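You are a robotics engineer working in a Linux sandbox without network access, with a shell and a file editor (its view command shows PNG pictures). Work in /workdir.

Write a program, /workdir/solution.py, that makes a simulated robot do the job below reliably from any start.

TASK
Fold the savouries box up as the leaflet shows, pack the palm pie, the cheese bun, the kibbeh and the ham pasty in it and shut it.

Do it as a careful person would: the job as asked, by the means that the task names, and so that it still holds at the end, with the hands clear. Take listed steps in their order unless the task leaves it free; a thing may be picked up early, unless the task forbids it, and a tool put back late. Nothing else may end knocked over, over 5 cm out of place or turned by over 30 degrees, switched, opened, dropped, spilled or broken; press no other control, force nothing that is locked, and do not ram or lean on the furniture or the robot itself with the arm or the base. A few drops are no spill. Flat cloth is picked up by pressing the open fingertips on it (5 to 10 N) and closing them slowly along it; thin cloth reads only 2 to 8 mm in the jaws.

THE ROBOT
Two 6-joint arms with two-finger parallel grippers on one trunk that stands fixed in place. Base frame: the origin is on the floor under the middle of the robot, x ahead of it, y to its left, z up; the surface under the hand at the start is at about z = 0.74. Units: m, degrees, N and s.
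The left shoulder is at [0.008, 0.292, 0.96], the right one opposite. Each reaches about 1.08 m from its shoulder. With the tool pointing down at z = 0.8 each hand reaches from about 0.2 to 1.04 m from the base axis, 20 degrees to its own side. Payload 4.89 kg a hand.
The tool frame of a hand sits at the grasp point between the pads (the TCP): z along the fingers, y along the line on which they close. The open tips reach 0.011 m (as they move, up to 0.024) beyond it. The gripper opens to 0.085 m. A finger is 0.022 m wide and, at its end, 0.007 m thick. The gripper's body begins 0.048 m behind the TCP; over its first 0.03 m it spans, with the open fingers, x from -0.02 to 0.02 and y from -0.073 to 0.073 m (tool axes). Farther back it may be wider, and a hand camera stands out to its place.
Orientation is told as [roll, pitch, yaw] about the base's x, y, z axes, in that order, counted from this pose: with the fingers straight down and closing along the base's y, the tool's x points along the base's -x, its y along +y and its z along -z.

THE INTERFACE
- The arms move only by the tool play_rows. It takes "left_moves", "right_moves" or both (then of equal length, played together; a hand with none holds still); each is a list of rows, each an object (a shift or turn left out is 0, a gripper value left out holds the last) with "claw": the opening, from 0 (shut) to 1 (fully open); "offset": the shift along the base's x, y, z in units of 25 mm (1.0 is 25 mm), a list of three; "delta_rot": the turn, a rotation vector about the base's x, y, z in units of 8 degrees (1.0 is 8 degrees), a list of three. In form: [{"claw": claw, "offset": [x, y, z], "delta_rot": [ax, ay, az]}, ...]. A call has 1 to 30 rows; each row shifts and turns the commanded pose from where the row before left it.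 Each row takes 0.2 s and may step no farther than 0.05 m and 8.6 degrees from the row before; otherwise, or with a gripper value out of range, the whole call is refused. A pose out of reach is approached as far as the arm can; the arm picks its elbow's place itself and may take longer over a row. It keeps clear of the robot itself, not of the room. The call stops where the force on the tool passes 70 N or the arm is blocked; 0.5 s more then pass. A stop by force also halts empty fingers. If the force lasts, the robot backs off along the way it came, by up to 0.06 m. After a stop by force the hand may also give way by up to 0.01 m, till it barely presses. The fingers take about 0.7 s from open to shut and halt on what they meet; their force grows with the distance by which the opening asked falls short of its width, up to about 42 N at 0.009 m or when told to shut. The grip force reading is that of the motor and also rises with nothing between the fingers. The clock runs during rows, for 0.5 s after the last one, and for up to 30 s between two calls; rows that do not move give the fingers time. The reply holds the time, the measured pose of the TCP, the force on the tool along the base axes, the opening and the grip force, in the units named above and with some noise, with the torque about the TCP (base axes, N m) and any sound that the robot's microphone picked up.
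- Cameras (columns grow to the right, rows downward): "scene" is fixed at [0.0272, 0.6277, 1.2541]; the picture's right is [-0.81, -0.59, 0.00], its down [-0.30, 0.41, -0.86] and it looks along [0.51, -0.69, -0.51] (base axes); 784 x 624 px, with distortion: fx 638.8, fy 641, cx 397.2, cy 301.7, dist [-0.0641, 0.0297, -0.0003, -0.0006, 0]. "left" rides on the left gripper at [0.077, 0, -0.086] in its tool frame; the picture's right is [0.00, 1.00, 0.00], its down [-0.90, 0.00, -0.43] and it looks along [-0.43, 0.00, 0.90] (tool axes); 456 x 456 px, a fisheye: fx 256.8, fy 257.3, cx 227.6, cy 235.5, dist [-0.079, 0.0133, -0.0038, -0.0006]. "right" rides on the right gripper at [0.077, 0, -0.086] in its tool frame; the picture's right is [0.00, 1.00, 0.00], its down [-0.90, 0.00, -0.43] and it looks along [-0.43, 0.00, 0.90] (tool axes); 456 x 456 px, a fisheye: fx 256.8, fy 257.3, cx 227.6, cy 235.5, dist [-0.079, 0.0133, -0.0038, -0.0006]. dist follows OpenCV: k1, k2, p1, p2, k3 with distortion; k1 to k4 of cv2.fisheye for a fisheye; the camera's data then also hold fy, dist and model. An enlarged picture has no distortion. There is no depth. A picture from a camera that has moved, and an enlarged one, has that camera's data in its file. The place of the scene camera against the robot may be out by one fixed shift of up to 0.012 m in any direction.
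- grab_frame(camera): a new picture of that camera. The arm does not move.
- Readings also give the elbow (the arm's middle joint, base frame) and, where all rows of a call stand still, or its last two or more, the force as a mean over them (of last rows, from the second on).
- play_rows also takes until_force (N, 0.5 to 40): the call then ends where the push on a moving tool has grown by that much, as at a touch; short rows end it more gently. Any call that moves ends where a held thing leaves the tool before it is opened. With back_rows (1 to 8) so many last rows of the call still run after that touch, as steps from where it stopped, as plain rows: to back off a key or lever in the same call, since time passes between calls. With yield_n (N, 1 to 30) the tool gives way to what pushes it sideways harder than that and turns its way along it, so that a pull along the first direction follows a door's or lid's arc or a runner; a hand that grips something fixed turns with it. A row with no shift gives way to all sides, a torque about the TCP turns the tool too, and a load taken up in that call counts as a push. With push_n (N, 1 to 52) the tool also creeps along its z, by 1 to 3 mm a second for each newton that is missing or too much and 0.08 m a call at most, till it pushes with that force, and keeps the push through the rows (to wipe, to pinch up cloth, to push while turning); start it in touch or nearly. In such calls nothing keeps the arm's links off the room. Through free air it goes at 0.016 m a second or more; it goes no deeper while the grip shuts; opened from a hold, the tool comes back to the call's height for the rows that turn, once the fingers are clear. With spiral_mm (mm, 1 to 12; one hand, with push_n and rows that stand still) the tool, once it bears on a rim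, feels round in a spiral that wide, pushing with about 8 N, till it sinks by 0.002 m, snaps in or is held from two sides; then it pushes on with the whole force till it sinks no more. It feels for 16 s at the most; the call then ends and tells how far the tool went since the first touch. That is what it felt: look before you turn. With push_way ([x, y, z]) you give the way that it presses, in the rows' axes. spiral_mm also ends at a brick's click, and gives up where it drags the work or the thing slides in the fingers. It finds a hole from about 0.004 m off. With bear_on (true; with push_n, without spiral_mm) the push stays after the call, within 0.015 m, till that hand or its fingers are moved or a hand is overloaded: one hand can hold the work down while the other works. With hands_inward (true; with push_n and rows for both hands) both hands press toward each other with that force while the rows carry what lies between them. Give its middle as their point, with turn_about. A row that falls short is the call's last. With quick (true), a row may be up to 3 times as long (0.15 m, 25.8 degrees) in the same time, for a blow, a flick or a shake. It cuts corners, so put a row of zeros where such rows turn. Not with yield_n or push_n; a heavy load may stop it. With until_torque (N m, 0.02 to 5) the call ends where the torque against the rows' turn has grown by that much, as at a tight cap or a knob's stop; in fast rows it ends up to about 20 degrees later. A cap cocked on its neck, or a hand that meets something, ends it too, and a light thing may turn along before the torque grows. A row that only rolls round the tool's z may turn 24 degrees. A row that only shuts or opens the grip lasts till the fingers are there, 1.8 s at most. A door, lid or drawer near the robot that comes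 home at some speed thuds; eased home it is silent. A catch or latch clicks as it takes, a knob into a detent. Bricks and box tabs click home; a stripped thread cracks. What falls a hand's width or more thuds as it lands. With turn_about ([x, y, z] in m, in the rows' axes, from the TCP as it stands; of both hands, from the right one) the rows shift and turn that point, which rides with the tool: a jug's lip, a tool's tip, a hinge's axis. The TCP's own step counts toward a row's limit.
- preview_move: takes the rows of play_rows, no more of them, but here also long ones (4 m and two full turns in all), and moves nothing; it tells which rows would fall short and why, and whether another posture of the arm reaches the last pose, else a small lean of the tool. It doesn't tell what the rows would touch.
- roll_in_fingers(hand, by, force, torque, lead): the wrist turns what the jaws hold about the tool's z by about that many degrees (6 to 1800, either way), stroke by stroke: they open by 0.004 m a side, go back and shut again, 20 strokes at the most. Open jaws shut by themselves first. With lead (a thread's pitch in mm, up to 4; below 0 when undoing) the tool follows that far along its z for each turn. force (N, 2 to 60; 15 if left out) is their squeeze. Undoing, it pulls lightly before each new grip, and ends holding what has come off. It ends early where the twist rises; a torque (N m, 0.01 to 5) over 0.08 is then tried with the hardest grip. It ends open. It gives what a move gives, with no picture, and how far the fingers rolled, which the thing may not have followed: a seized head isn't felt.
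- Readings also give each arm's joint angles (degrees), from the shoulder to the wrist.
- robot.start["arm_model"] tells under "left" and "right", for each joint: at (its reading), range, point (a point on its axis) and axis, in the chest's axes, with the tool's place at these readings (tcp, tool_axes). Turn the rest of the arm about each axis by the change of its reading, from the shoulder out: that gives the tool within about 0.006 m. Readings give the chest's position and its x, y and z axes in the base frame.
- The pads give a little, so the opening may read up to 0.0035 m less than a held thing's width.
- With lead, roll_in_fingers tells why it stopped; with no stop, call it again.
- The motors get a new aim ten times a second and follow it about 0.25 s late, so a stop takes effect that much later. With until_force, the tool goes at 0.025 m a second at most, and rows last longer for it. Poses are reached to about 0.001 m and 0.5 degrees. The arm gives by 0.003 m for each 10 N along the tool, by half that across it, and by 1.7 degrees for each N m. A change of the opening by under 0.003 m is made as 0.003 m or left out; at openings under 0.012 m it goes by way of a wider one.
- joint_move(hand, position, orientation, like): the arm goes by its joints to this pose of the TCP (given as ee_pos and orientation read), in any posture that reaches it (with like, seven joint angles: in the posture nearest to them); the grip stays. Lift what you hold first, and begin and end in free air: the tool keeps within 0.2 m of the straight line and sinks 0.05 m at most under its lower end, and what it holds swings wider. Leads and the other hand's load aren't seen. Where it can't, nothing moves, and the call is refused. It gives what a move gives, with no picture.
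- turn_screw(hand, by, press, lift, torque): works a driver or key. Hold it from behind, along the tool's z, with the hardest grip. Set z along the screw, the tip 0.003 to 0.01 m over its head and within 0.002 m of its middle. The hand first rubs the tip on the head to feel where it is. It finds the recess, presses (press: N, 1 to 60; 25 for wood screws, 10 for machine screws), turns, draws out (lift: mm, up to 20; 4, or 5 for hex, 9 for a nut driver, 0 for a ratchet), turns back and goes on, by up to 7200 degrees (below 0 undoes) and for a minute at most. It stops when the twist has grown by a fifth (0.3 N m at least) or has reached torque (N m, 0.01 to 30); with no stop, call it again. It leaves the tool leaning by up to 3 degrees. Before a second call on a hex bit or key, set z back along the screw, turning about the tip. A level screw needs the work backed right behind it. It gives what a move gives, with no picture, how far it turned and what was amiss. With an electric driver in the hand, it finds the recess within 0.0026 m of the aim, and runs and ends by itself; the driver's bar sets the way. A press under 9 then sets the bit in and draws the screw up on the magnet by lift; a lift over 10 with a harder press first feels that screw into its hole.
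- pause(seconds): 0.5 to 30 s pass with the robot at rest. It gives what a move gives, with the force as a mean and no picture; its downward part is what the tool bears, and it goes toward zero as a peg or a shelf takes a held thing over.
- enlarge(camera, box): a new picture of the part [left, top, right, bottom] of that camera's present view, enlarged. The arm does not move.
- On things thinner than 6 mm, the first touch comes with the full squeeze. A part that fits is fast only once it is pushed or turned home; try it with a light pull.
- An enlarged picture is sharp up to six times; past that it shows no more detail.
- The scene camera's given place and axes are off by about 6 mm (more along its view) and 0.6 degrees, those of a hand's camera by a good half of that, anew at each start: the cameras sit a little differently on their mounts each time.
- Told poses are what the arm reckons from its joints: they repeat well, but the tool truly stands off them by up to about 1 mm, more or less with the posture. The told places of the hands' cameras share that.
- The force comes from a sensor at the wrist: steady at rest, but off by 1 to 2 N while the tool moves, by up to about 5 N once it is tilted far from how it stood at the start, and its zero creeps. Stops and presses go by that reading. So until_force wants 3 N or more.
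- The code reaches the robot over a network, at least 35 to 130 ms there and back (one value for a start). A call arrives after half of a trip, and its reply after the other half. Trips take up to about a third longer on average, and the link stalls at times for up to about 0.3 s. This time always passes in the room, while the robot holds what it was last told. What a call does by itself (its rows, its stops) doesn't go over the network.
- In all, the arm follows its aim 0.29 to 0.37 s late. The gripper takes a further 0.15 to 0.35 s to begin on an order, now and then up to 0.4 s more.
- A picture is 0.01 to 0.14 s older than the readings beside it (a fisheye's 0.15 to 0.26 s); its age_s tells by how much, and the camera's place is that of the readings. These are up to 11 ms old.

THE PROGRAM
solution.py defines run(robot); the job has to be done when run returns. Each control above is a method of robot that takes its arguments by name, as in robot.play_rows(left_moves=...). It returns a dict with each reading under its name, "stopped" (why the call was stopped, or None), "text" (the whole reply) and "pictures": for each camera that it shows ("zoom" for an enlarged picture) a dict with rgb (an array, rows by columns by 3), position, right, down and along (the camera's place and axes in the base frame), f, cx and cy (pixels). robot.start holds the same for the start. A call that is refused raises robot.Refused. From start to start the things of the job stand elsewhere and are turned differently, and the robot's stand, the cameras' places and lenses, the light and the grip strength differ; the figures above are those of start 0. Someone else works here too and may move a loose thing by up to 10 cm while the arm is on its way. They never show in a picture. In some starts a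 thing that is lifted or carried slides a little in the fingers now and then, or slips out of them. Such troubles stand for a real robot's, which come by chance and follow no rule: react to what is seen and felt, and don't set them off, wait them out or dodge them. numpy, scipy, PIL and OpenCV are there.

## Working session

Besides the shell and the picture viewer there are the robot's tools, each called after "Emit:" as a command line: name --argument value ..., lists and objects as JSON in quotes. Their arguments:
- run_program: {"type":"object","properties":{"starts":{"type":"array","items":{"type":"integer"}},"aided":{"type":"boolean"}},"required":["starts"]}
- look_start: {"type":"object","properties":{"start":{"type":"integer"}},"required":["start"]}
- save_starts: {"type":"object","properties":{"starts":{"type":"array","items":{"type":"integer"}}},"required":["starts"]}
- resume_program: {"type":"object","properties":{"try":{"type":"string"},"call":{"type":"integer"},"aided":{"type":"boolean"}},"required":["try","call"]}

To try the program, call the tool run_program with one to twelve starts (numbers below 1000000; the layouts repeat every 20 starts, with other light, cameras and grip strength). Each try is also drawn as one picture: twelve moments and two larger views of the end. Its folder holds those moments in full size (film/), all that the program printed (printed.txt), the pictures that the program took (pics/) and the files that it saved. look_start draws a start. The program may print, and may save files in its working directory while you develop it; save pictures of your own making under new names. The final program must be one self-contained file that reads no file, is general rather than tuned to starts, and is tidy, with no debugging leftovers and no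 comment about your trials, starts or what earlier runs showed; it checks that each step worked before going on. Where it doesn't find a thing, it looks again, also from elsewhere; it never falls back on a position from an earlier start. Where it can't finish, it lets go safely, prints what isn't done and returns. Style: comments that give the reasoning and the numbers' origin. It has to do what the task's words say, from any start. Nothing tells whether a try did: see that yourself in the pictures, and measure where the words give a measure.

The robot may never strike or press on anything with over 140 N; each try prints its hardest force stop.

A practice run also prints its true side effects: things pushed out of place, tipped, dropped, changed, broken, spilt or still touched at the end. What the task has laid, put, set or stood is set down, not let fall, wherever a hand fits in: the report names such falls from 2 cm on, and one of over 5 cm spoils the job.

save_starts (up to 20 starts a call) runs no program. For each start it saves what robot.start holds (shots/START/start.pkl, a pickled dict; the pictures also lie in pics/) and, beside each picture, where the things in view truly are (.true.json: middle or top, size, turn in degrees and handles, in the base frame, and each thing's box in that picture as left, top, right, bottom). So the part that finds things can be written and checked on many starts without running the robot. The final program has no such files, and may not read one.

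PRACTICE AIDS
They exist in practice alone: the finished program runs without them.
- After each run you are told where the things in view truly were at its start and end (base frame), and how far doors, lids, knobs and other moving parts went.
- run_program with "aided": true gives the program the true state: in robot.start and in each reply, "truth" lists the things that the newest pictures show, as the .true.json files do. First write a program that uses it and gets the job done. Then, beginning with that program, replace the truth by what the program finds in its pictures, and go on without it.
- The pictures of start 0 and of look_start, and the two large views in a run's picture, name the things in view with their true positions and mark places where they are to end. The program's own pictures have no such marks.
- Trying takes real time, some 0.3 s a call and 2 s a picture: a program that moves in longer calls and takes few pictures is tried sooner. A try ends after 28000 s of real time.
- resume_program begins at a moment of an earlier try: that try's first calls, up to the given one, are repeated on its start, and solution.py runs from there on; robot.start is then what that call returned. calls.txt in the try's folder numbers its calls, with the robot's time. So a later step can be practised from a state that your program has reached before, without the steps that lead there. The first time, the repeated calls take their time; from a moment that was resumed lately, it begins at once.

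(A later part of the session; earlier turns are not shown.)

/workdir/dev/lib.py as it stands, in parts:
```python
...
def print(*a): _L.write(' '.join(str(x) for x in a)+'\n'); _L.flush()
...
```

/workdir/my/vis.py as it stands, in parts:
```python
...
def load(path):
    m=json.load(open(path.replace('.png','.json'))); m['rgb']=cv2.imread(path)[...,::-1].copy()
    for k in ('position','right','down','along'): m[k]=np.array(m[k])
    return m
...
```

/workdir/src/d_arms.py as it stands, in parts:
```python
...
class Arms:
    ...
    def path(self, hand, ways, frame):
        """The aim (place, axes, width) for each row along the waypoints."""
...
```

```bash
cd /workdir && cat src/f_plan.py src/z_trace.py my/env.py
```

```text
# ----------------------------------------------------------------------------------------------
# Planning: where the box has to stand for the hands to reach round it and touch nothing else.
# ----------------------------------------------------------------------------------------------

def hands_for(yaw):
    """Which hand works from which end of the box: each from the end nearer to it."""
    return {FRONT: 'right', BACK: 'left'} if cs(yaw)[0] > 0 else {FRONT: 'left', BACK: 'right'}


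def hand_corners(way):
    """The outermost points of a hand: fingers, knuckles, their flare, the body and the camera."""
    half, tip = way.width / 2, tip_depth(way.width)
    corners = [(x, y * side, z) for side in (-1, 1) for x, y, z in (
        (11, half + 14, tip - 3), (-11, half + 14, tip - 3), (0, half + 32, tip - 44),
        (14, 63 + 0.3 * half, -72), (-14, 63 + 0.3 * half, -72),
        (100, 15, -86), (-55, 15, -85), (40, 40, -200), (-40, 40, -200))]
    return way.place + np.array(corners) @ way.axes.T


def thinned(rows, cell):
    return rows[np.unique(np.round(rows / cell), axis=0, return_index=True)[1]]


def card_points(box):
    """Points round all the panels as they are bent now, in the box frame."""
    return thinned(box.to_box(np.vstack(box.faces()[::2])), 14)


def placed(points, poses):
    """Points of the box frame in the world, for each of many poses (x, y, yaw)."""
    c, s = (v[:, None] for v in cs(poses[:, 2]))
    x, y, z = points.T
    return np.stack([poses[:, :1] + c * x - s * y, poses[:, 1:2] + s * x + c * y, TABLE + z + 0 * c], -1)


@dataclass
class Needs:
    """What a step needs: the waypoints of the hand at each end, and table under part of the card."""
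    ways: dict
    borne_to: float = HALF  # the card has to lie on the table from the front crease to this y

    def margin(self, room, box, poses):
        """For poses (x, y, yaw) of the box, the mm to spare at the tightest spot."""
        borne = np.array([(x, y, 0) for x in (-60, 60) for y in (-HALF, self.borne_to)])
        margin = room.on_table(placed(borne, poses)).min(1)
        turns, corners = Rotation.from_euler('z', poses[:, 2:], degrees=True).as_matrix(), []
        for end, ways in self.ways.items():
            ways = [way for way in ways if way.place is not None]
            ways = list({tuple(np.round(way.place / 12)): way for way in ways}.values())
            near = np.flatnonzero(margin > -30)
            tcp = placed(np.array([way.place for way in ways]), poses[near])
            stretch, twist = arm_posture(hands_for(box.yaw)[end], tcp, turns[near, None] @ [way.axes for way in ways])
            # The wrist meets the shoulder under 160, the arm is straight at 817, the last joint
            # stops at 175, and the arms' shelf ends about 200 ahead of the base.
            spare = [stretch - 160, (805 - stretch) / 2, (173 - abs(twist)) * 3, tcp[..., 0] - 230]
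            margin[near] = np.minimum(margin[near], np.min(spare, (0, 2)))
            corners += [corner for way in ways for corner in hand_corners(way)]
        # The card may lie closer to other things than a hand may pass them.
        for points, bonus in ((thinned(np.array(corners), 14), 0), (card_points(box), 10)):
            near = np.flatnonzero(margin > -10)
            margin[near] = np.minimum(margin[near], room.clearance(placed(points, poses[near])).min(1) + bonus)
        return margin


def best_place(room, box, needs):
    """A pose, and its margin, that serves as many of the coming steps as any and can be slid to."""
    here = vec(box.x, box.y, box.yaw)
    square = 180 * round(box.yaw / 180)
    poses = np.array([(x, y, square + yaw) for x in range(330, 720, 10) for y in range(-150, 500, 15)
                      for yaw in range(-35, 36, 5)], float)
    margin = needs[0].margin(room, box, poses)
    for later in needs[1:]:
        keep = margin > 18
        both = np.minimum(margin[keep], later.margin(room, box, poses[keep]))
        if both.max(initial=0) <= 18:
            break
        poses, margin = poses[keep], both
    # The arms keep clear of each other most easily when the box lies square before them.
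    worth = (np.minimum(margin, 32) - 0.15 * abs(poses[:, 2] - square)
             - 0.02 * np.linalg.norm((poses - here) * (1, 1, 2), axis=1))
    points = card_points(box)
    for index in np.argsort(-worth)[:400]:
        gaps = room.clearance(placed(points, np.linspace(here, poses[index], 12))).min(1)
        if gaps.min() > min(gaps[0] - 1, 5):
            return Box(*poses[index], box.bend), margin[index]
    return box, -np.inf


# ---- development only
np.set_printoptions(precision=1,suppress=True,linewidth=200)
_L=open('log.txt','w')
def log(*a): _L.write(' '.join(str(x) for x in a)+'\n'); _L.flush()
class _Spy:
    def __init__(s,robot): s._r=robot; s.T={}; s.fresh=set(); s.calls=0; s.shown={}; s.Refused=robot.Refused; s.start=robot.start; s.note(robot.start)
    def note(s,r):
        s.fresh=set()
        for t in r.get('truth') or []:
            n=t['name'].replace('savouries box ',''); s.T[n]=t; s.fresh.add(n)
    def __getattr__(s,n):
        f=getattr(s._r,n)
        def call(**k):
            r=f(**k); s.calls+=1; s.note(r)
            if n=='play_rows':
                for l in r['text'].split('\n'):
                    if not l.startswith(('clock','left_','right_','chest','left joints allow','right joints allow')) and 'changed by as much' not in l and l.strip(): log('   !',l[:200])
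            return r
        return call
    def truebox(s):
        PIV={'right side':(81.6,0),'left side':(-81.6,0),'front wall':(0,-81.6),'back wall':(0,81.6)}
        FLAT={'lid':(0,134.8),'lid flap':(0,288),'right lid wing':(77,211.6),'left lid wing':(-77,211.6),'inner wall':(0,-141.5)}
        b=s.T['savouries box']; A=[(0,0)]; P=[b['centre'][:2]]
        for n,q in PIV.items():
            if n in s.fresh: A.append(q); P.append(s.T[n]['pivot'][:2])
        for n,q in FLAT.items():
            if n in s.fresh and s.T[n]['pivot'][2]<0.7425: A.append(q); P.append(s.T[n]['pivot'][:2])
        A=np.array(A,float)@[1,1j]; P=np.array(P)@[1000,1000j]
        r=np.vdot(A-A.mean(),P-P.mean())+3000*np.exp(1j*np.radians(b['yaw'])); r/=abs(r); c=P.mean()-r*A.mean()
        return Box(c.real,c.imag,np.degrees(np.angle(r)))
def truth(job):
    b=job.robot.truebox(); log('true',round(b.x,2),round(b.y,2),round(b.yaw,2),'err',b.to_box(job.box.origin)[:2],round(wrap(job.box.yaw-b.yaw),2))
_run=run
def run(robot): _run(_Spy(robot))
import sys,pickle,time,glob,json,os
exec(''.join(open(f).read() for f in sorted(glob.glob('/workdir/src/[a-y]_*.py')) if 'tmp' not in f))
sys.path.insert(0,'/workdir/my'); from lay import things
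np.set_printoptions(precision=1,suppress=True,linewidth=200)
def loadpic(f):
    m=json.load(open(f.replace('.png','.json'))); m['rgb']=cv2.imread(f)[...,::-1].copy(); return m
def loadviews(d,mounts=None,sel=slice(None)):
    mounts=mounts if mounts is not None else {c:np.zeros(6) for c in MOUNT_ERROR}
    return [View(f.split('_')[-1][:-4],loadpic(f),mounts[f.split('_')[-1][:-4]]) for f in sorted(glob.glob(d+'/pics/*.png'))[sel]]
def overlay(v,box,k=1.5,reach=3):
    im=cv2.resize(np.uint8(v.rgb[...,::-1]),None,fx=k,fy=k,interpolation=cv2.INTER_CUBIC)
    for r in box.faces()[1::2]: cv2.polylines(im,[np.int32((v.project(r)+.5)*k*8-4)],True,(255,120,0),1,cv2.LINE_AA,3)
    for p in find_edges(v,box,reach)[2]: cv2.circle(im,tuple(np.int32((p+.5)*k*8-4).tolist()),8,(0,0,255),-1,cv2.LINE_AA,3)
    return im
def sheet(ims,c,f='/workdir/my/sheet.png'):
    H=min(i.shape[0] for i in ims); ims=[cv2.resize(i,(H,H),interpolation=cv2.INTER_AREA) if i.shape[:2]!=ims[0].shape[:2] and ims[0].shape[0]==ims[0].shape[1] else i for i in ims]
    while len(ims)%c: ims.append(ims[0]*0)
    cv2.imwrite(f,np.vstack([np.hstack(ims[i:i+c]) for i in range(0,len(ims),c)]))
```

```bash
cd /workdir && cat src/g_job.py
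```

```text
# ----------------------------------------------------------------------------------------------
# The job. Each step looks at what is still to do, does it and checks it, so it can be repeated.
# ----------------------------------------------------------------------------------------------

FRONT_PANELS = ('front wall', 'wall top', 'inner wall')
SIDES = (('side', -1), ('side', 1))
GRIP_HEIGHT = 7.5  # of the fingertips above a savoury's foot: the knuckles then clear the walls


@dataclass
class Step:
    name: str
    do: object
    needs: Needs


class Job:
    def __init__(self, robot):
        self.robot, self.arms, self.room = robot, Arms(robot), Room()
        self.mounts = {camera: np.zeros(6) for camera in MOUNT_ERROR}
        self.box = None
        self.hands = {}  # the hand at each end of the box
        self.firm = set()  # creases that are locked at a right angle
        self.holding = None  # the Hold that is in force
        self.attempt = 0  # how often the present step has failed

    # ---- moving and looking

    def move(self, ways):
        return self.arms.move({self.hands[end]: path for end, path in ways.items()}, self.box)

    def force(self, end):
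        return self.arms.force(self.hands[end], self.box)

    def bend(self, *names):
        return sum(self.box.bend.get(name, 0) for name in names)

    def look(self, *cameras):
        self.robot.pause(seconds=0.5)  # a picture is up to 0.26 s old and the arm 0.37 s late
        return [View(c, self.robot.grab_frame(camera=c)['pictures'][c], self.mounts[c]) for c in cameras]

    def survey(self):
        """Find the blank, correct the three cameras on it, and map what stands round it."""
        views = [View(c, picture, self.mounts[c]) for c, picture in self.robot.start['pictures'].items()]
        for middle in (vec(480, 150), vec(520, 300), vec(520, 0)):
            bare, card = table_map(views)
            score, *pose = match_shape((card - bare) / np.maximum(card + bare, 1), WORLD.faces(), range(-180, 180, 4))
            found, wide, views = Box(*pose), views, []
            if score > 0.4:
                middle = found.to_world(70 * Y)[:2]
            for swing, ahead, apart, height in ((0, 0, 130, 250), (80, -20, 110, 210), (150, -40, 150, 230)):
                self.arms.move({hand: [Way(above=height),
                                       Way(vec(max(middle[0], 440) + ahead, middle[1] - 40 + side * apart, height),
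                                           tool(turn(Z, -side * swing) @ -X), OPEN)]
                                for hand, side in SIDE.items()}, WORLD)
                views += self.look(*HANDS)
            views += self.look('scene')
            fit = fit_box(found, views, calibrate=True, reaches=(12, 8, 4, 2, 2))
            # Every view has to agree: the blank may have been moved between two of them.
            if fit.edges > 900 and max(share_on_bare(fit.box, [view]) for view in views[:-1]) < 0.02:
                self.box, self.hands = fit.box, hands_for(fit.box.yaw)
                self.room.update(views + wide, self.box)
                if self.room.tray and self.room.leaflet:
                    return
            for mount in self.mounts.values():
                mount[:] = 0
        raise Trouble('the blank, the tray and the leaflet were not all found')

    def see(self, expected=None):
        """Bring the model up to date. `expected` gives the likely bends of creases just worked on."""
        expected = expected or {}
        for search in (False, True, True):
            if search:
                self.let_go()
                self.move({end: park(end) for end in self.hands})
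            views = self.look('scene', *HANDS)
            box = self.box.bent(expected)
            starts = [search_box(box, view) for view in views[1:]] if search else [box]
            for box in starts:
                loose = [name for name, angle in box.bend.items() if angle and name not in self.firm]
                for name in expected:
                    box = sweep_crease(box, name, views, self.room.outlines())
                fit = fit_box(box, views, loose)
                if (fit.edges > 100 and max(fit.doubt['x'], fit.doubt['y']) < 1.5
                        and share_on_bare(fit.box, views[1:]) < 0.02):
                    self.box = fit.box
                    return views
        raise Trouble('the box is not to be made out')

    def hold(self, hold, other):
        """Press the card to the table, while the other hand goes along the waypoints `other`."""
        while self.holding != hold:
            self.let_go()
            self.move({hold.end: [RISE, hold.at(125)], -hold.end: other})
            self.see()
            before = self.box
            self.move({hold.end: hold.path()})
            # The arm gives unevenly, so a plain press also pushes sideways: take that out.
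            self.move({hold.end: [Way(by=(self.force(hold.end) - Z * hold.press) * (0.3, 0.3, GIVE))]})
            self.holding = hold
            if abs(self.force(hold.end)[2] - hold.press) > 12:
                raise Trouble('the holding hand does not press as it should')
            self.see()
            if np.linalg.norm(self.box.origin - before.origin) > 8:
                raise Trouble('the box moved under the holding hand')

    def let_go(self):
        if self.holding:
            hand, self.holding = self.hands[self.holding.end], None
            self.arms.move({hand: [Way(WORLD.to_box(self.arms.pose(hand)[0]) + Z * 2, step=8), RISE]}, WORLD)

    def back_off(self):
        """Open both hands and lift them clear, from wherever they are."""
        self.holding = None
        self.arms.forget_aims()
        self.arms.move({hand: [Way(by=Z * 3, width=min(OPEN, self.arms.opening(hand) + 12)), Way(rows=4),
                               Way(above=190, step=20)] for hand in HANDS}, WORLD)

    # ---- placing the box

    def margin(self, needs, box=None):
        box = box or self.box
        return needs.margin(self.room, box, vec(box.x, box.y, box.yaw)[None])[0]

    def make_room(self, needs):
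        """Slide the box to a better place if the next step would be cramped where it stands."""
        for _ in range(3):
            if self.margin(needs[0]) > 6 or max(map(self.bend, SIDES)) < 45:
                break
            goal, margin = best_place(self.room, self.box, needs)
            if margin < self.margin(needs[0]) + 5:
                break
            self.slide_to(goal)
        if self.margin(needs[0]) < -8:
            raise Trouble('there is no room to work round the box')

    def slide_to(self, goal):
        def worth(choice):
            sx, end = choice
            needs = Needs({end: [side_grip_way(sx, end, width=70)]})
            return min(self.margin(needs), self.margin(needs, goal), 30) - 3 * end

        ends = (FRONT,) if self.bend('back wall') > 10 else (FRONT, BACK)  # a raised lid bars the back
        sx, end = max(((sx, end) for sx in (-1, 1) for end in ends if self.bend(('side', sx)) >= 45), key=worth)
        self.let_go()
        self.move({end: [RISE, side_grip_way(sx, end, 120, 70)], -end: park(-end, 60)})
        self.see()
        self.move({end: [side_grip_way(sx, end, 70, 70), side_grip_way(sx, end, width=70, step=15),
                         side_grip_way(sx, end, width=20, rows=3), Way(rows=3), side_grip_way(sx, end), Way(rows=5)]})
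        if self.arms.squeeze(self.hands[end]) < 5:
            raise Trouble('the fingers did not get hold of the side')
        rows = int(2 + np.linalg.norm(goal.origin - self.box.origin) / 12 + abs(goal.yaw - self.box.yaw) / 4)
        self.box = replace(goal, bend=self.box.bend)
        self.move({end: [side_grip_way(sx, end, rows=rows), Way(rows=2), Way(width=20), Way(rows=3),
                         Way(width=70), Way(rows=4), Way(above=140, step=20)],
                   -end: [replace(park(-end, 60)[-1], rows=rows)]})
        self.see({('side', sx): self.bend(('side', sx))})

    # ---- folding

    def press_edge(self, end, lever, path, depth):
        """Press the pad on a panel's edge. Gives the lever as felt, mm of squeeze a newton, and z."""
        self.move({end: path, -end: [Way(by=lever.out * 2)]})  # the holder leans against the push
        tip, push = self.arms.tip(self.hands[end], self.box, lever.out), self.force(end) @ lever.out
        beyond = (tip - lever.crease) @ lever.out - lever.length
        if push < 3 or abs(beyond) > 6:
            raise Trouble(f'the edge of {lever.name} is not where it was seen')
        return replace(lever, crease=lever.crease + lever.out * beyond), (beyond + depth) / max(push, 4), tip[2]

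    def lift(self, end, lever, top=30):
        """Raise a flat panel by friction on its edge; 14.5 N is about twice what that takes."""
        lever, give, z = self.press_edge(end, lever, lever.press_edge(8), 8)
        self.move({end: lever.lift(top, give * (14.5 + 3 * self.attempt), z)})
        if self.force(end) @ lever.out < 5:
            raise Trouble(f'{lever.name} slipped off the pad')
        return lever

    def fold(self, hold, lever, peak, least, dwell=0):
        """Bend a panel to `peak` till it stays up by `least` degrees."""
        end = -hold.end
        self.hold(hold, [RISE, lever.hover()])
        for _ in range(4):
            if self.bend(lever.name) >= least:
                return
            if self.bend(lever.name) < 12:
                felt = self.lift(end, lever)
                self.move({end: felt.get_under(30) + felt.push_over(peak) + [Way(rows=dwell + 1)] + felt.let_back(peak),
                           -end: [Way(rows=8), Way(by=-lever.out * 2, rows=8)]})
            else:
                self.move({end: lever.push_again(self.bend(lever.name), peak, 2 * dwell + 5) + lever.let_back(peak)})
            self.see({lever.name: least + 5})
        if self.bend(lever.name) < least - 6:
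            raise Trouble(f'{lever.name} does not stay up')

    def fold_ears(self, hold):
        sy = -hold.end
        self.hold(hold, ear_path(-1, sy)[:2])
        for sx in (-1, 1):
            if self.bend(('ear', sx, sy)) < 65:
                self.move({sy: ear_path(sx, sy)})
                self.see({('side', sx): 66, ('ear', sx, sy): 91})
            if self.bend(('ear', sx, sy)) < 65:
                raise Trouble('an ear still stands out')

    def lock_front(self):
        """Raise the front wall, roll the inner wall down over the ears and press its tabs home."""
        self.hold(BACK_HOLD, [Way(above=150), INNER_LEVER.hover()])
        if self.bend('front wall') < 25:
            self.lift(FRONT, INNER_LEVER, 45)
            self.move({FRONT: raise_front_path() + crease_top_path(), BACK: [Way(rows=8), Way(by=Y * 2, rows=8)]})
        elif self.bend('wall top', 'inner wall') < 80:
            self.move({FRONT: [FRONT_LEVER.pad(75, 130), FRONT_LEVER.pad(75, 55)] + crease_top_path()})
        self.see({'front wall': 60, 'wall top': 35, 'inner wall': 22})
        if self.bend('front wall') < 25:
            raise Trouble('the front wall did not come up')

        # The inner wall only passes between the sides while they stand upright.
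        self.move({FRONT: nudge_path(-1) + nudge_path(1) + roll_path()[:2]})
        self.let_go()
        self.move({BACK: brace_path()[:2]})
        self.see({side: 73 for side in SIDES})
        self.move({BACK: brace_path()})
        self.move({FRONT: roll_path()})
        if not 6 < self.arms.opening(self.hands[FRONT]) < 14:  # wall, ears' gap and inner wall
            raise Trouble('the inner wall did not roll down')

        # The pinch keeps the tabs over their slots, and is eased so that they can sink.
        heard = self.move({BACK: seat_path()}) + self.move({FRONT: [Way(width=11, rows=4), Way(rows=2)]})
        for z in (44, 40, 37):
            heard += self.move({BACK: [seat_way(z, step=3), Way()]})
            if heard.count('click') >= 2:
                break
        self.move({BACK: [seat_way(72, step=10), seat_way(78, -58, -10), tip_at((-50, 70, 105), tool(-X), 0)]})
        self.move({FRONT: [Way(width=30, rows=3), Way(width=70, rows=3), Way(by=Z * 90, step=20)] + park(FRONT),
                   BACK: park(BACK)})
        self.see({**dict.fromkeys(FRONT_PANELS, 90), **dict.fromkeys(SIDES, 91)})
        if self.bend('front wall') < 82:
            raise Trouble('the tabs of the inner wall did not catch')
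        locked = [*FRONT_PANELS, *SIDES, ('ear', -1, FRONT), ('ear', 1, FRONT)]
        self.box, self.firm = self.box.bent(dict.fromkeys(locked, 90.5)), set(locked)

    def raise_lid(self):
        """Lift the lid's far edge to break both its creases, then stand the back wall up."""
        self.hold(BASE_HOLD, lid_edge_path()[:2])
        if self.bend('back wall', 'lid') < 15:
            _, give, z = self.press_edge(BACK, LID_LEVER, lid_edge_path(), 5)
            arc = [lid_way(a, give * (8 + 3 * self.attempt), z)
                   for a in (*np.arange(1, 20, 1.5), *range(22, 50, 3), *range(53, 79, 5))]  # past 78 the hands meet
            self.move({BACK: arc + [Way(rows=3)] + [lid_way(a) for a in range(70, 24, -9)]
                       + [Way(by=Y * 30), Way(by=Z * 100)]})
            self.see({'back wall': 14, 'lid': 15})
        if self.bend('back wall', 'lid') < 15:
            raise Trouble('the lid did not come up')
        self.move({BACK: back_wall_path()})
        self.see({'back wall': 41, 'lid': 26})
        if self.bend('back wall', 'lid') < 50:
            raise Trouble('the lid does not stay up')

    def shut(self):
        """Fold the lid down with the wings inside the sides, tucking the flap behind the front."""
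        self.let_go()
        self.move({FRONT: [RISE, front_way(-100, 110, 30)], BACK: park(BACK)})
        self.see()
        # The front hand stands as a stop, or the back hand would only push the box away.
        self.move({FRONT: [front_way(-92, 45, 30), front_way(-83.5, 42, 30, step=4)], BACK: straddle_path()})
        for lid in (58, 66):
            self.move({BACK: [straddle_way(lid, rows=4), Way()]})
            if self.force(BACK)[2] > 15:
                raise Trouble('a wing caught on a side')
        self.move({FRONT: [front_way(-110, 45, 30, step=8), front_way(-112, 85, 0), front_way(-104, 85, 0), Way(),
                           front_way(-85, 68, 0, step=5), front_way(-70, 60, 0, step=4), front_way(-70, 53, 0, step=4)]})
        self.move({BACK: [straddle_way(72, rows=4), straddle_way(77, rows=4), Way(rows=3), straddle_way(77, 5, rows=2)]})
        self.move({FRONT: [front_way(-70, 59, 0, step=4), front_way(-82, 62, 5, step=4), front_way(-90, 110, 10, step=15)]})
        self.move({BACK: [straddle_way(86, 5, rows=4), Way()]})
        self.move({FRONT: [front_way(-45, 90, 10), front_way(-45, 61, 10, step=4), Way()]})
        self.move({BACK: [Way(by=vec(0, 10, 5), step=5), Way(by=vec(0, 60, 90))]})
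        self.move({FRONT: [front_way(-45, 58, 10, step=3), Way(rows=4), Way(by=Z * 16, step=4)] + park(FRONT),
                   BACK: park(BACK)})
        self.robot.pause(seconds=3)  # a lid that is not caught takes a moment to spring up
        self.see({'back wall': 89, 'lid': 92, 'flap': 88, ('wing', -1): 95, ('wing', 1): 95})
        if self.bend('back wall', 'lid') < 176:
            raise Trouble('the lid does not stay shut')

    # ---- packing

    @property
    def packer(self):
        return 'right' if self.room.tray.y < self.box.y else 'left'

    def slot(self, food):
        """A thing's place in the box, mirrored so that the hand's camera points to the robot."""
        x, y, yaw = food.slot
        if cs(self.box.yaw)[0] < 0:
            x, yaw = -x, 180 - yaw
        return Box(*self.box.to_world(vec(x, y, 0))[:2], self.box.yaw + yaw)

    def foot(self, place):
        """Height of what a thing at this place lies on: the tray, the base of the box or the table."""
        if max(abs(self.room.tray.to_box(place.origin))) < Room.TRAY[0]:
            return 4
        return CARD if max(abs(self.box.to_box(place.origin))) < HALF else 0

    def find(self, food):
        """Look for a savoury over the tray, then over the box, between the two, and from high up."""
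        tray, box = self.room.tray.origin, self.box.origin
        for middle, height in ((tray, 150), (box, 230), ((tray + box) / 2, 250), (tray, 330)):
            self.arms.move({self.packer: [Way(above=height - 30),
                                          Way(WORLD.to_box(middle) + vec(15, 0, height), tool(-X), OPEN)]}, WORLD)
            view, = self.look(self.packer)
            place = find_food(view, food, CARD, self.room)
            if place:
                return place, view
        raise Trouble(f'the {food.name} is not to be seen')

    def grip_frame(self, food, place, view):
        """Turn the frame of a savoury so that its -x is the best side for the hand's camera."""
        masks = colour_masks(view)
        taken = view.at(masks['orange'] | masks['yellow'] | masks['brown'], view.project(CELLS + Z * 17)) > 0.5
        taken &= np.sum((place.to_box(CELLS)[..., :2] / (food.length / 2 + 6, food.width / 2 + 6)) ** 2, -1) > 1
        walls = self.box.to_world(card_points(self.box))
        things = np.vstack([CELLS[taken], walls[walls[:, 2] > TABLE + 10]])[:, :2]
        way = tip_at(Z * 11, tool(-X), food.width + 12)

        def worth(frame):
            fingers = frame.to_world(np.array([(x, side * (food.width / 2 + y), 0) for x in (-10, 0, 10)
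                                               for y in (7, 19) for side in (-1, 1)]))
            gap = np.linalg.norm(fingers[:, None, :2] - things, axis=-1).min()
            twist = arm_posture(self.packer, frame.to_world(way.place), frame.axes @ way.axes)[1]
            leaflet = self.room.clearance(frame.to_world(hand_corners(way) + Z * 40)).min()
            return min(gap, 14, leaflet, 165 - abs(twist)) - 0.02 * abs(wrap(frame.yaw - self.slot(food).yaw))

        return max((replace(place, yaw=place.yaw + a) for a in range(0, 360, 15 if food.round else 180)), key=worth)

    def close_gently(self, food):
        """Close by single millimetres till the grip reads 1.5 N, far under what leaves a dent."""
        for width in np.arange(food.touch + 2, food.touch - 6, -1):
            # The gripper makes no change under 3 mm, so each step starts from a little wider.
            self.arms.move({self.packer: [Way(width=width + 3.5), Way(rows=2), Way(width=width), Way(rows=3)]}, WORLD)
            if self.arms.squeeze(self.packer) >= 1.5:
                return
        raise Trouble(f'the fingers did not meet the {food.name}')

    def pick(self, food):
        hand, wide = self.packer, food.width + 12
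        place, view = self.find(food)
        for _ in range(4):
            # The last look is from just above it, so that nothing has time to change.
            frame = self.grip_frame(food, place, view)
            self.arms.move({hand: [tip_at(Z * 100, tool(-X), wide), tip_at(Z * 58, tool(-X), wide)]}, frame)
            view, = self.look(hand)
            place = find_food(view, food, self.foot(frame), self.room)
            if not place:
                place, view = self.find(food)
            elif np.linalg.norm(place.origin - frame.origin) < 6:
                break
        else:
            raise Trouble(f'the {food.name} does not stay in view')
        frame = replace(place, yaw=frame.yaw + (0 if food.round else wrap(2 * (place.yaw - frame.yaw)) / 2))
        self.arms.move({hand: [tip_at(Z * 45, tool(-X), wide),
                               tip_at(Z * (self.foot(frame) + GRIP_HEIGHT), tool(-X), wide, step=9)]}, frame)
        self.close_gently(food)
        return frame

    def carry(self, food, ways, frame):
        self.arms.move({self.packer: ways}, frame, loaded=True)
        if self.arms.squeeze(self.packer) < 0.5:
            raise Trouble(f'the {food.name} slipped out')

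    def pack(self, food):
        hand = self.packer
        self.let_go()
        self.move({end: park(end, 130) for end in self.hands})
        start = self.pick(food)

        # Carry it low, round the lid if need be, and rise only to cross the wall.
        route = [self.box.to_box(start.origin), self.box.to_box(self.slot(food).origin)]
        if route[0][1] > HALF:
            near = -190 * np.sign(cs(self.box.yaw)[0])
            route[1:1] = [vec(near, min(route[0][1], 250), 0), vec(near, 0, 0)]
        points = np.vstack([np.linspace(a, b, 2 + int(np.linalg.norm(b - a) / 18))[:-1] for a, b in zip(route, route[1:])])
        swing = wrap(self.slot(food).yaw - start.yaw)
        ways = [tip_at(point + Z * np.interp(max(abs(point)), (130, 170), (72, 48)),
                       tool(turn(Z, start.yaw - self.box.yaw + swing * share) @ -X), food.touch, step=18)
                for point, share in zip(points, np.linspace(0, 1, len(points)))]
        self.carry(food, [replace(way, width=None) for way in ways], self.box)

        def over(z, shift=0, **pace):
            return replace(tip_at(Z * z - shift, tool(-X), food.touch, **pace), width=None)

        self.carry(food, [over(72)], self.slot(food))
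        view = self.see()[1 + HANDS.index(hand)]
        held = find_food(view, food, 72 - GRIP_HEIGHT, self.room)
        if not held:
            raise Trouble(f'the {food.name} is not in the hand')
        place, axes = self.arms.pose(hand)
        slid = X * ((place - held.origin) @ axes[:, 0])  # how far it has slid along the pads
        self.carry(food, [over(72, slid), over(25, slid, step=12), over(CARD + GRIP_HEIGHT + 0.5, slid, step=5)],
                   self.slot(food))
        self.arms.move({hand: [Way(width=food.touch + 7), Way(rows=4), Way(by=Z * 35, step=9), Way(above=140)]}, WORLD)
        view, = self.look(hand)
        place = find_food(view, food, CARD, self.room)
        if not place or np.linalg.norm(place.origin - self.slot(food).origin) > 9:
            raise Trouble(f'the {food.name} does not lie in its place')

    # ---- the whole

    def steps(self):
        def folding(name, hold, lever, peak, least, dwell=0, borne_to=HALF):
            return Step(name, lambda: self.fold(hold, lever, peak, least, dwell),
                        Needs({hold.end: hold.path(), -hold.end: lever.outline(peak)}, borne_to))

        def side(sx, end):
            # Past 145 degrees the ears bear on the base and get bent backward.
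            return folding('fold up a side', Hold(-45 * end, -end, 22), side_lever(sx, end), 156, 60)

        def ears(hold):
            return Step('turn in two ears', lambda: self.fold_ears(hold),
                        Needs({hold.end: hold.path(), -hold.end: ear_path(-1, -hold.end) + ear_path(1, -hold.end)}))

        # The first side has to be folded where the blank lies, so it is the one with most room.
        sx, end = max(((sx, end) for sx in (-1, 1) for end in (FRONT, BACK)),
                      key=lambda choice: min(self.margin(side(*choice).needs), 20) + 4 * choice[1])
        front = Needs({BACK: BACK_HOLD.path() + brace_path() + seat_path(),
                       FRONT: INNER_LEVER.press_edge(8) + raise_front_path() + nudge_path(-1) + nudge_path(1) + roll_path()})
        lid = Needs({FRONT: BASE_HOLD.path(), BACK: lid_edge_path() + back_wall_path()})
        shut = Needs({FRONT: [front_way(-110, 45, 30), front_way(-70, 53, 0), *park(FRONT, 130)],
                      BACK: straddle_path() + [straddle_way(86)]})
        # Wings and flap are creased while the lid still lies flat and can be held down. The wings
        # must stay past upright to enter the sides. The flap must stay well short of it: its
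        # spring against the inner wall is what keeps the lid shut.
        return [side(sx, end), side(-sx, BACK), ears(FRONT_HOLD), ears(BACK_HOLD),
                Step('lock the front wall', self.lock_front, front),
                *[folding('crease a wing', LID_HOLD, wing_lever(sx), 176, 96, 12, 260) for sx in (-1, 1)],
                folding('crease the flap', LID_HOLD, FLAP_LEVER, 100, 36, 0, 280),
                Step('raise the lid', self.raise_lid, lid),
                *[Step(f'pack the {food.name}', lambda food=food: self.pack(food), shut) for food in FOODS],
                Step('shut the lid', self.shut, shut)]

    def work(self, steps):
        """Do the steps in order, taking each off the list when it is done."""
        while steps:
            for self.attempt in range(4):
                try:
                    if self.attempt:
                        self.back_off()
                        self.move({end: park(end) for end in self.hands})
                        self.see({name: angle for name, angle in self.box.bend.items() if name not in self.firm})
                    self.make_room([step.needs for step in steps])
                    steps[0].do()
                    break
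                except Trouble as trouble:
                    print(f'{steps[0].name}: {trouble}')
            else:
                return
            steps.pop(0)


def run(robot):
    job = Job(robot)
    try:
        job.survey()
    except Trouble as trouble:
        print(f'Nothing is done: {trouble}')
        return
    steps = job.steps()
    job.work(steps)
    if steps:
        job.back_off()
        print('Not done: ' + ', '.join(step.name for step in steps))
    else:
        print('The box is folded, packed and shut.')
```

```bash
cd /workdir && cat dev/lib.py | head -150; ls runs | tail -5; ls runs/043_start13 2>/dev/null; cat runs/043_start13/calls.txt | head -20
```

```text
import numpy as np, time
from scipy.spatial.transform import Rotation as Rot
from scipy.spatial import cKDTree
_L=open('log.txt','w')
def print(*a): _L.write(' '.join(str(x) for x in a)+'\n'); _L.flush()
np.set_printoptions(precision=4,suppress=True,linewidth=200)
R0=np.diag([-1.,1.,-1.])
def V(*a): return np.array(a,float)
X,Y,Z=np.eye(3)
def rv(axis,deg): return Rot.from_rotvec(np.array(axis,float)/np.linalg.norm(axis)*np.radians(deg)).as_matrix()
def Rz(d): return rv(Z,d)
def cs(d): return np.cos(np.radians(d)),np.sin(np.radians(d))
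def ori2R(o): return Rot.from_euler('xyz',o,degrees=True).as_matrix()@R0
def tip(w): return 24.2-56.88+np.sqrt(57.15**2-(w/2-5.5)**2)
def tool(cam,lean=None,deg=0):
    R=np.stack([cam,np.cross(-Z,cam),-Z],1)
    return rv(np.cross(Z,lean),deg)@R if deg else R
def cloud(w):
    t=tip(w); h=w/2; B=[(-55,-30,-15,15,-128,-85),(66,100,-15,15,-122,-86),(38,66,-8,8,-132,-108),(-20,20,-42,42,-100,-52)]
    P=[]
    def box(x0,x1,y0,y1,z0,z1):
        g=np.meshgrid(*[np.linspace(a,b,2+int((b-a)/9)) for a,b in ((x0,x1),(y0,y1),(z0,z1))]); P.append(np.stack([a.ravel() for a in g],1))
    for b in B: box(*b)
    for s in (1,-1):
        n=len(P); box(-11,11,h,h+7,t-38,t); box(-8,8,h+7,h+14,t-42,t-6); box(-14,14,h,h+32,t-58,t-44)
        e=63+w*0.15
        for f in np.linspace(0,1,6): P.append(np.array([[x,(h+32)*(1-f)+e*f,(t-52)*(1-f)+(-72-w*0.3)*f] for x in (-12,12)]))
        for q in P[n:]: q[:,1]*=s
    a,z=np.meshgrid(np.arange(0,6.28,0.3),np.arange(-290,-99,15)); P.append(np.stack([39*np.cos(a).ravel(),39*np.sin(a).ravel(),z.ravel()],1))
    return np.vstack(P)
PIV={'right side':(81.6,0),'left side':(-81.6,0),'front wall':(0,-81.6),'back wall':(0,81.6)}
FLAT={'lid':((0,134.8),'back wall'),'lid flap':((0,288),'back wall'),'right lid wing':((77,211.6),'back wall'),'left lid wing':((-77,211.6),'back wall'),'inner wall':((0,-141.5),'front wall')}
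class Rig:
    def __init__(s,robot):
        s.robot=robot; s.r=robot.start; s.T={}; s.cmd={}; s.w={}; s.calls=0; s.zero={}; s.shown={}; s.slide=15
        s.sync(); s.note(s.r)
        for h in ('left','right'): s.w[h]=min(85,s.r[h+'_gripper_width']*1000)
    def meas(s,h): return np.array(s.r[h+'_ee_pos'])*1000,ori2R(s.r[h+'_orientation'])
    def sync(s,hs=('left','right')):
        for h in hs: s.cmd[h]=s.meas(h)
    def note(s,r):
        s.fresh=set()
        for t in r.get('truth') or []:
            n=t['name'].replace('savouries box ',''); s.T[n]=t; s.fresh.add(n)
    def truebox(s):
        b=s.T['savouries box']; A=[(0,0)]; P=[b['centre'][:2]]
        for n,q in PIV.items():
            if n in s.fresh: A.append(q); P.append(s.T[n]['pivot'][:2])
        for n,(q,par) in FLAT.items():
            if n in s.fresh and s.T[n]['pivot'][2]<0.7425: A.append(q); P.append(s.T[n]['pivot'][:2])
        A=np.array(A,float)@[1,1j]; P=np.array(P)@[1000,1000j]
        r=np.vdot(A-A.mean(),P-P.mean())+3000*np.exp(1j*np.radians(b['yaw'])); r/=abs(r); c=P.mean()-r*A.mean()
        return V(c.real,c.imag,740),np.degrees(np.angle(r))
    def fix(s): s.c,s.yaw=s.truebox(); s.B=Rz(s.yaw)
    def at(s,p,R,w,finger=None,**k):
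        """pose that puts the tip of the pad on the side `finger` (or the middle between the tips) at p, box frame"""
        off=V(0,0,tip(w))
        if finger is not None: off[1]=np.sign(finger@R[:,1])*w/2
        return dict(p=s.c+s.B@(np.array(p,float)-R@off),R=s.B@R,w=w,**k)
    def pt(s,h,finger=None):
        p,Q=s.meas(h); w=s.r[h+'_gripper_width']*1000; off=V(0,0,tip(w))
        if finger is not None: off[1]=np.sign((s.B@finger)@Q[:,1])*w/2
        return (p+Q@off-s.c)@s.B
    def F(s,h): return np.array(s.r[h+'_force'])@s.B
    def ang(s,n): return s.T[n]['now']
    def angles(s):
        ab=lambda n:''.join(w[0] for w in n.split()).upper() if ' ' in n else n
        return ' '.join(f"{ab(n)}={t['now']:.0f}" for n,t in sorted(s.T.items()) if 'now' in t and n in s.fresh and abs(t['now']-s.shown.get(n,0))>1.4 and not s.shown.update({n:t['now']}))
    def mini(s,tag,h=None,finger=None):
        c,yaw=s.truebox(); b=s.T['savouries box']; d=(c-s.c)@s.B
        f=lambda v,n=1:'('+' '.join(f'{x:.{n}f}' for x in v)+')'
        print(f"#{s.calls} {s.r['clock']:.0f}s {tag}",*([f(s.pt(h,finger)),'F'+f(s.F(h)),f"w{s.r[h+'_gripper_width']*1000:.0f}"] if h else []),s.angles(),*(['| box',f([d[0],d[1],yaw-s.yaw])] if max(abs(d[0]),abs(d[1]),abs(yaw-s.yaw)*2)>1.2 else []),f"tilt {b['tilt']}" if b['tilt'] else '')
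        if np.hypot(d[0],d[1])>s.slide: s.snap(); raise SystemExit
    def path(s,h,wps,step,rstep):
        p,R=s.cmd[h]; out=[]
        for w in wps:
            q=w.get('p',p); Q=w.get('R',R)
            if 'd' in w: q=q+s.B@np.array(w['d'],float)
            d=Rot.from_matrix(Q@R.T).as_rotvec()
            n=max(w.get('n',1),int(np.ceil(np.linalg.norm(q-p)/w.get('step',step)-1e-6)),int(np.ceil(np.degrees(np.linalg.norm(d))/rstep-1e-6)))
            for i in range(1,n+1): out.append((p+(q-p)*i/n,Rot.from_rotvec(d*i/n).as_matrix()@R,w.get('w')))
            p,R=q,Q
        return out
    def go(s,moves,step=45,rstep=8.4,**kw):
        P={h:s.path(h,w,step,rstep) for h,w in moves.items() if w}
        n=max(len(v) for v in P.values())
        for v in P.values(): v+= [(v[-1][0],v[-1][1],None)]*(n-len(v))
        W=dict(s.w); worst=(99,0)
        for i in range(n):
            C=[]
            for h in ('left','right'):
                p,R,w=P[h][i] if h in P else (*s.meas(h),None)
                if w is not None: W[h]=w
                C.append(cloud(W[h])@R.T+p)
            if np.linalg.norm(C[0].mean(0)-C[1].mean(0))<330: worst=min(worst,(cKDTree(C[0]).query(C[1],distance_upper_bound=30)[0].min(),i))
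        if worst[0]<14: print(f'   ! hands {worst[0]:.0f} mm apart in row {worst[1]}/{n}')
        i=0
        while i<n:
            a={}
            for h,v in P.items():
                rows=[]; p,R=s.cmd[h]
                for q,Q,w in v[i:i+30]:
                    row={'offset':((q-p)/25).tolist(),'delta_rot':(np.degrees(Rot.from_matrix(Q@R.T).as_rotvec())/8).tolist()}
                    if w is not None and w!=s.w[h]: row['claw']=min(1,w/85.3); s.w[h]=w
                    rows.append(row); p,R=q,Q
                a[h+'_moves']=rows; s.cmd[h]=(p,R)
            s.r=s.robot.play_rows(**a,**kw); s.note(s.r); s.calls+=1
            for l in s.r['text'].split('\n'):
                if not l.startswith(('clock','left_','right_','chest','left joints allow','right joints allow')) and 'changed by as much' not in l and l.strip(): print('   !',l[:230])
            if s.r['stopped'] and 'held thing left' in s.r['text']:
                import re
                k=int(re.search(r'in row (\d+)',s.r['text']).group(1)); i+=k-1
                for h in ('left','right'):
                    if h not in P: P[h]=[(*s.cmd[h],None)]*n
                    ws=[w for _,_,w in P[h][:i+1] if w is not None]
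                    if ws: P[h][i]=(*P[h][i][:2],ws[-1]); s.w[h]=None
                s.sync(); continue
            if s.r['stopped']: s.sync(); return s.r
            if 'out of reach' in s.r['text']: raise RuntimeError('reach')
            i+=30
        return s.r
    def look(s,cam):
        r=s.robot.grab_frame(camera=cam); s.note(r); s.calls+=1; return r['pictures'][cam]
    def zoom(s,cam,box):
        r=s.robot.enlarge(camera=cam,box=[int(x) for x in box]); s.note(r); s.calls+=1; return r['pictures']['zoom']
    def snap(s,p=(0,0,30),r=150):
        m=s.robot.start['pictures'].get('scene') or s.sc; d=(s.c+s.B@V(*p))/1000-m['position']; z=d@m['along']
        u=m['cx']+m['f']*(d@m['right'])/z; v=m['cy']+m['f']*(d@m['down'])/z; k=m['f']*r/1000/z
        s.zoom('scene',[max(0,u-k),max(0,v-k*0.8),min(784,u+k),min(624,v+k*0.8)])
043_start13
043_start18
043_start19
043_start4
043_start7
calls.txt
film
film.png
log.txt
pics
printed.txt
solution.py
1 3.3 s play_rows
2 3.4 s grab_frame
3 3.5 s grab_frame
4 6.9 s play_rows
5 7.0 s grab_frame
6 7.1 s grab_frame
7 10.2 s play_rows
8 10.3 s grab_frame
9 10.4 s grab_frame
10 10.6 s grab_frame
```

```bash
cd /workdir && python3 -c "
import json
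d=json.load(open('shots/13/pics/000_scene.true.json')) if __import__('os').path.exists('shots/13/pics/000_scene.true.json') else None
import glob
print(glob.glob('shots/13/*')+glob.glob('shots/13/pics/*'))
if d:
    for t in (d if isinstance(d,list) else d.get('things',d)): print(json.dumps(t)[:260])
"
```

```text
['shots/13/start.pkl', 'shots/13/pics', 'shots/13/pics/000_scene.png', 'shots/13/pics/000_left.json', 'shots/13/pics/000_left.png', 'shots/13/pics/000_scene.json', 'shots/13/pics/000_scene.true.json', 'shots/13/pics/000_right.true.json', 'shots/13/pics/000_right.png', 'shots/13/pics/000_left.true.json', 'shots/13/pics/000_right.json']
{"name": "savouries box", "centre": [0.572, 0.192, 0.741], "size": [0.163, 0.163, 0.003], "yaw": -9.0, "tilt": 0, "foot_top_z": [0.74, 0.743], "box": [317, 334, 469, 396]}
{"name": "palm pie", "centre": [0.542, -0.215, 0.758], "size": [0.054, 0.053, 0.028], "yaw": -3.0, "tilt": 0, "foot_top_z": [0.744, 0.772], "box": [402, 253, 432, 272]}
{"name": "savouries box inside", "top": [0.572, 0.193, 0.743], "size": [0.136, 0.126], "yaw": -9.0}
{"name": "cheese bun", "centre": [0.625, -0.219, 0.758], "size": [0.045, 0.045, 0.029], "yaw": -3.0, "tilt": 0, "foot_top_z": [0.744, 0.773], "box": [358, 253, 383, 272]}
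{"name": "kibbeh", "centre": [0.546, -0.131, 0.758], "size": [0.062, 0.033, 0.029], "yaw": 77.0, "tilt": 0, "foot_top_z": [0.744, 0.773], "box": [406, 266, 426, 286]}
{"name": "ham pasty", "centre": [0.629, -0.135, 0.755], "size": [0.062, 0.037, 0.023], "yaw": 97.0, "tilt": 0, "foot_top_z": [0.744, 0.767], "box": [355, 269, 377, 288]}
{"name": "savouries box front wall", "centre": [0.555, 0.085, 0.741], "moves": "turns", "axis": [-0.99, 0.16, 0.0], "pivot": [0.559, 0.111, 0.741], "now": -0.0, "shut_open": [90.0, 0.0], "box": [350, 320, 472, 342]}
{"name": "savouries box wall top", "centre": [0.55, 0.055, 0.741], "moves": "turns", "axis": [-0.99, 0.16, 0.0], "pivot": [0.551, 0.059, 0.741], "now": -0.0, "shut_open": [90.0, 0.0], "box": [361, 319, 470, 326]}
{"name": "savouries box left side", "centre": [0.465, 0.209, 0.741], "moves": "turns", "axis": [0.16, 0.99, 0.0], "pivot": [0.492, 0.204, 0.741], "now": -0.0, "shut_open": [90.0, 0.0], "box": [458, 341, 508, 397]}
{"name": "savouries box left front ear", "centre": [0.448, 0.102, 0.741], "handles": [[0.455, 0.078, 0.741]], "moves": "turns", "axis": [-0.99, 0.16, 0.0], "pivot": [0.452, 0.131, 0.741], "now": -0.0, "shut_open": [90.0, 0.0], "box": [471, 326, 507, 344]}
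{"name": "savouries box inner wall", "centre": [0.546, 0.026, 0.741], "handles": [[0.543, 0.008, 0.741]], "moves": "turns", "axis": [-0.99, 0.16, 0.0], "pivot": [0.55, 0.052, 0.741], "now": -0.0, "shut_open": [90.0, 0.0], "box": [362, 308, 470, 325]}
{"name": "savouries box right side", "centre": [0.679, 0.174, 0.741], "moves": "turns", "axis": [-0.16, -0.99, 0.0], "pivot": [0.653, 0.179, 0.741], "now": -0.0, "shut_open": [90.0, 0.0], "box": [275, 332, 349, 384]}
{"name": "savouries box right front ear", "centre": [0.662, 0.068, 0.741], "handles": [[0.654, 0.047, 0.741]], "moves": "turns", "axis": [-0.99, 0.16, 0.0], "pivot": [0.667, 0.097, 0.741], "now": -0.0, "shut_open": [90.0, 0.0], "box": [314, 318, 357, 335]}
{"name": "savouries box back wall", "centre": [0.589, 0.298, 0.741], "moves": "turns", "axis": [0.99, -0.16, 0.0], "pivot": [0.585, 0.272, 0.741], "now": -0.0, "shut_open": [90.0, 0.0], "box": [304, 384, 458, 418]}
{"name": "savouries box left back ear", "centre": [0.482, 0.315, 0.741], "handles": [[0.496, 0.335, 0.741]], "moves": "turns", "axis": [0.99, -0.16, 0.0], "pivot": [0.477, 0.286, 0.741], "now": 0.0, "shut_open": [90.0, 0.0], "box": [456, 392, 503, 423]}
{"name": "small baking tray", "centre": [0.586, -0.175, 0.744], "size": [0.18, 0.18, 0.008], "yaw": -3.0, "tilt": 0, "foot_top_z": [0.74, 0.748], "box": [335, 260, 445, 295]}
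```

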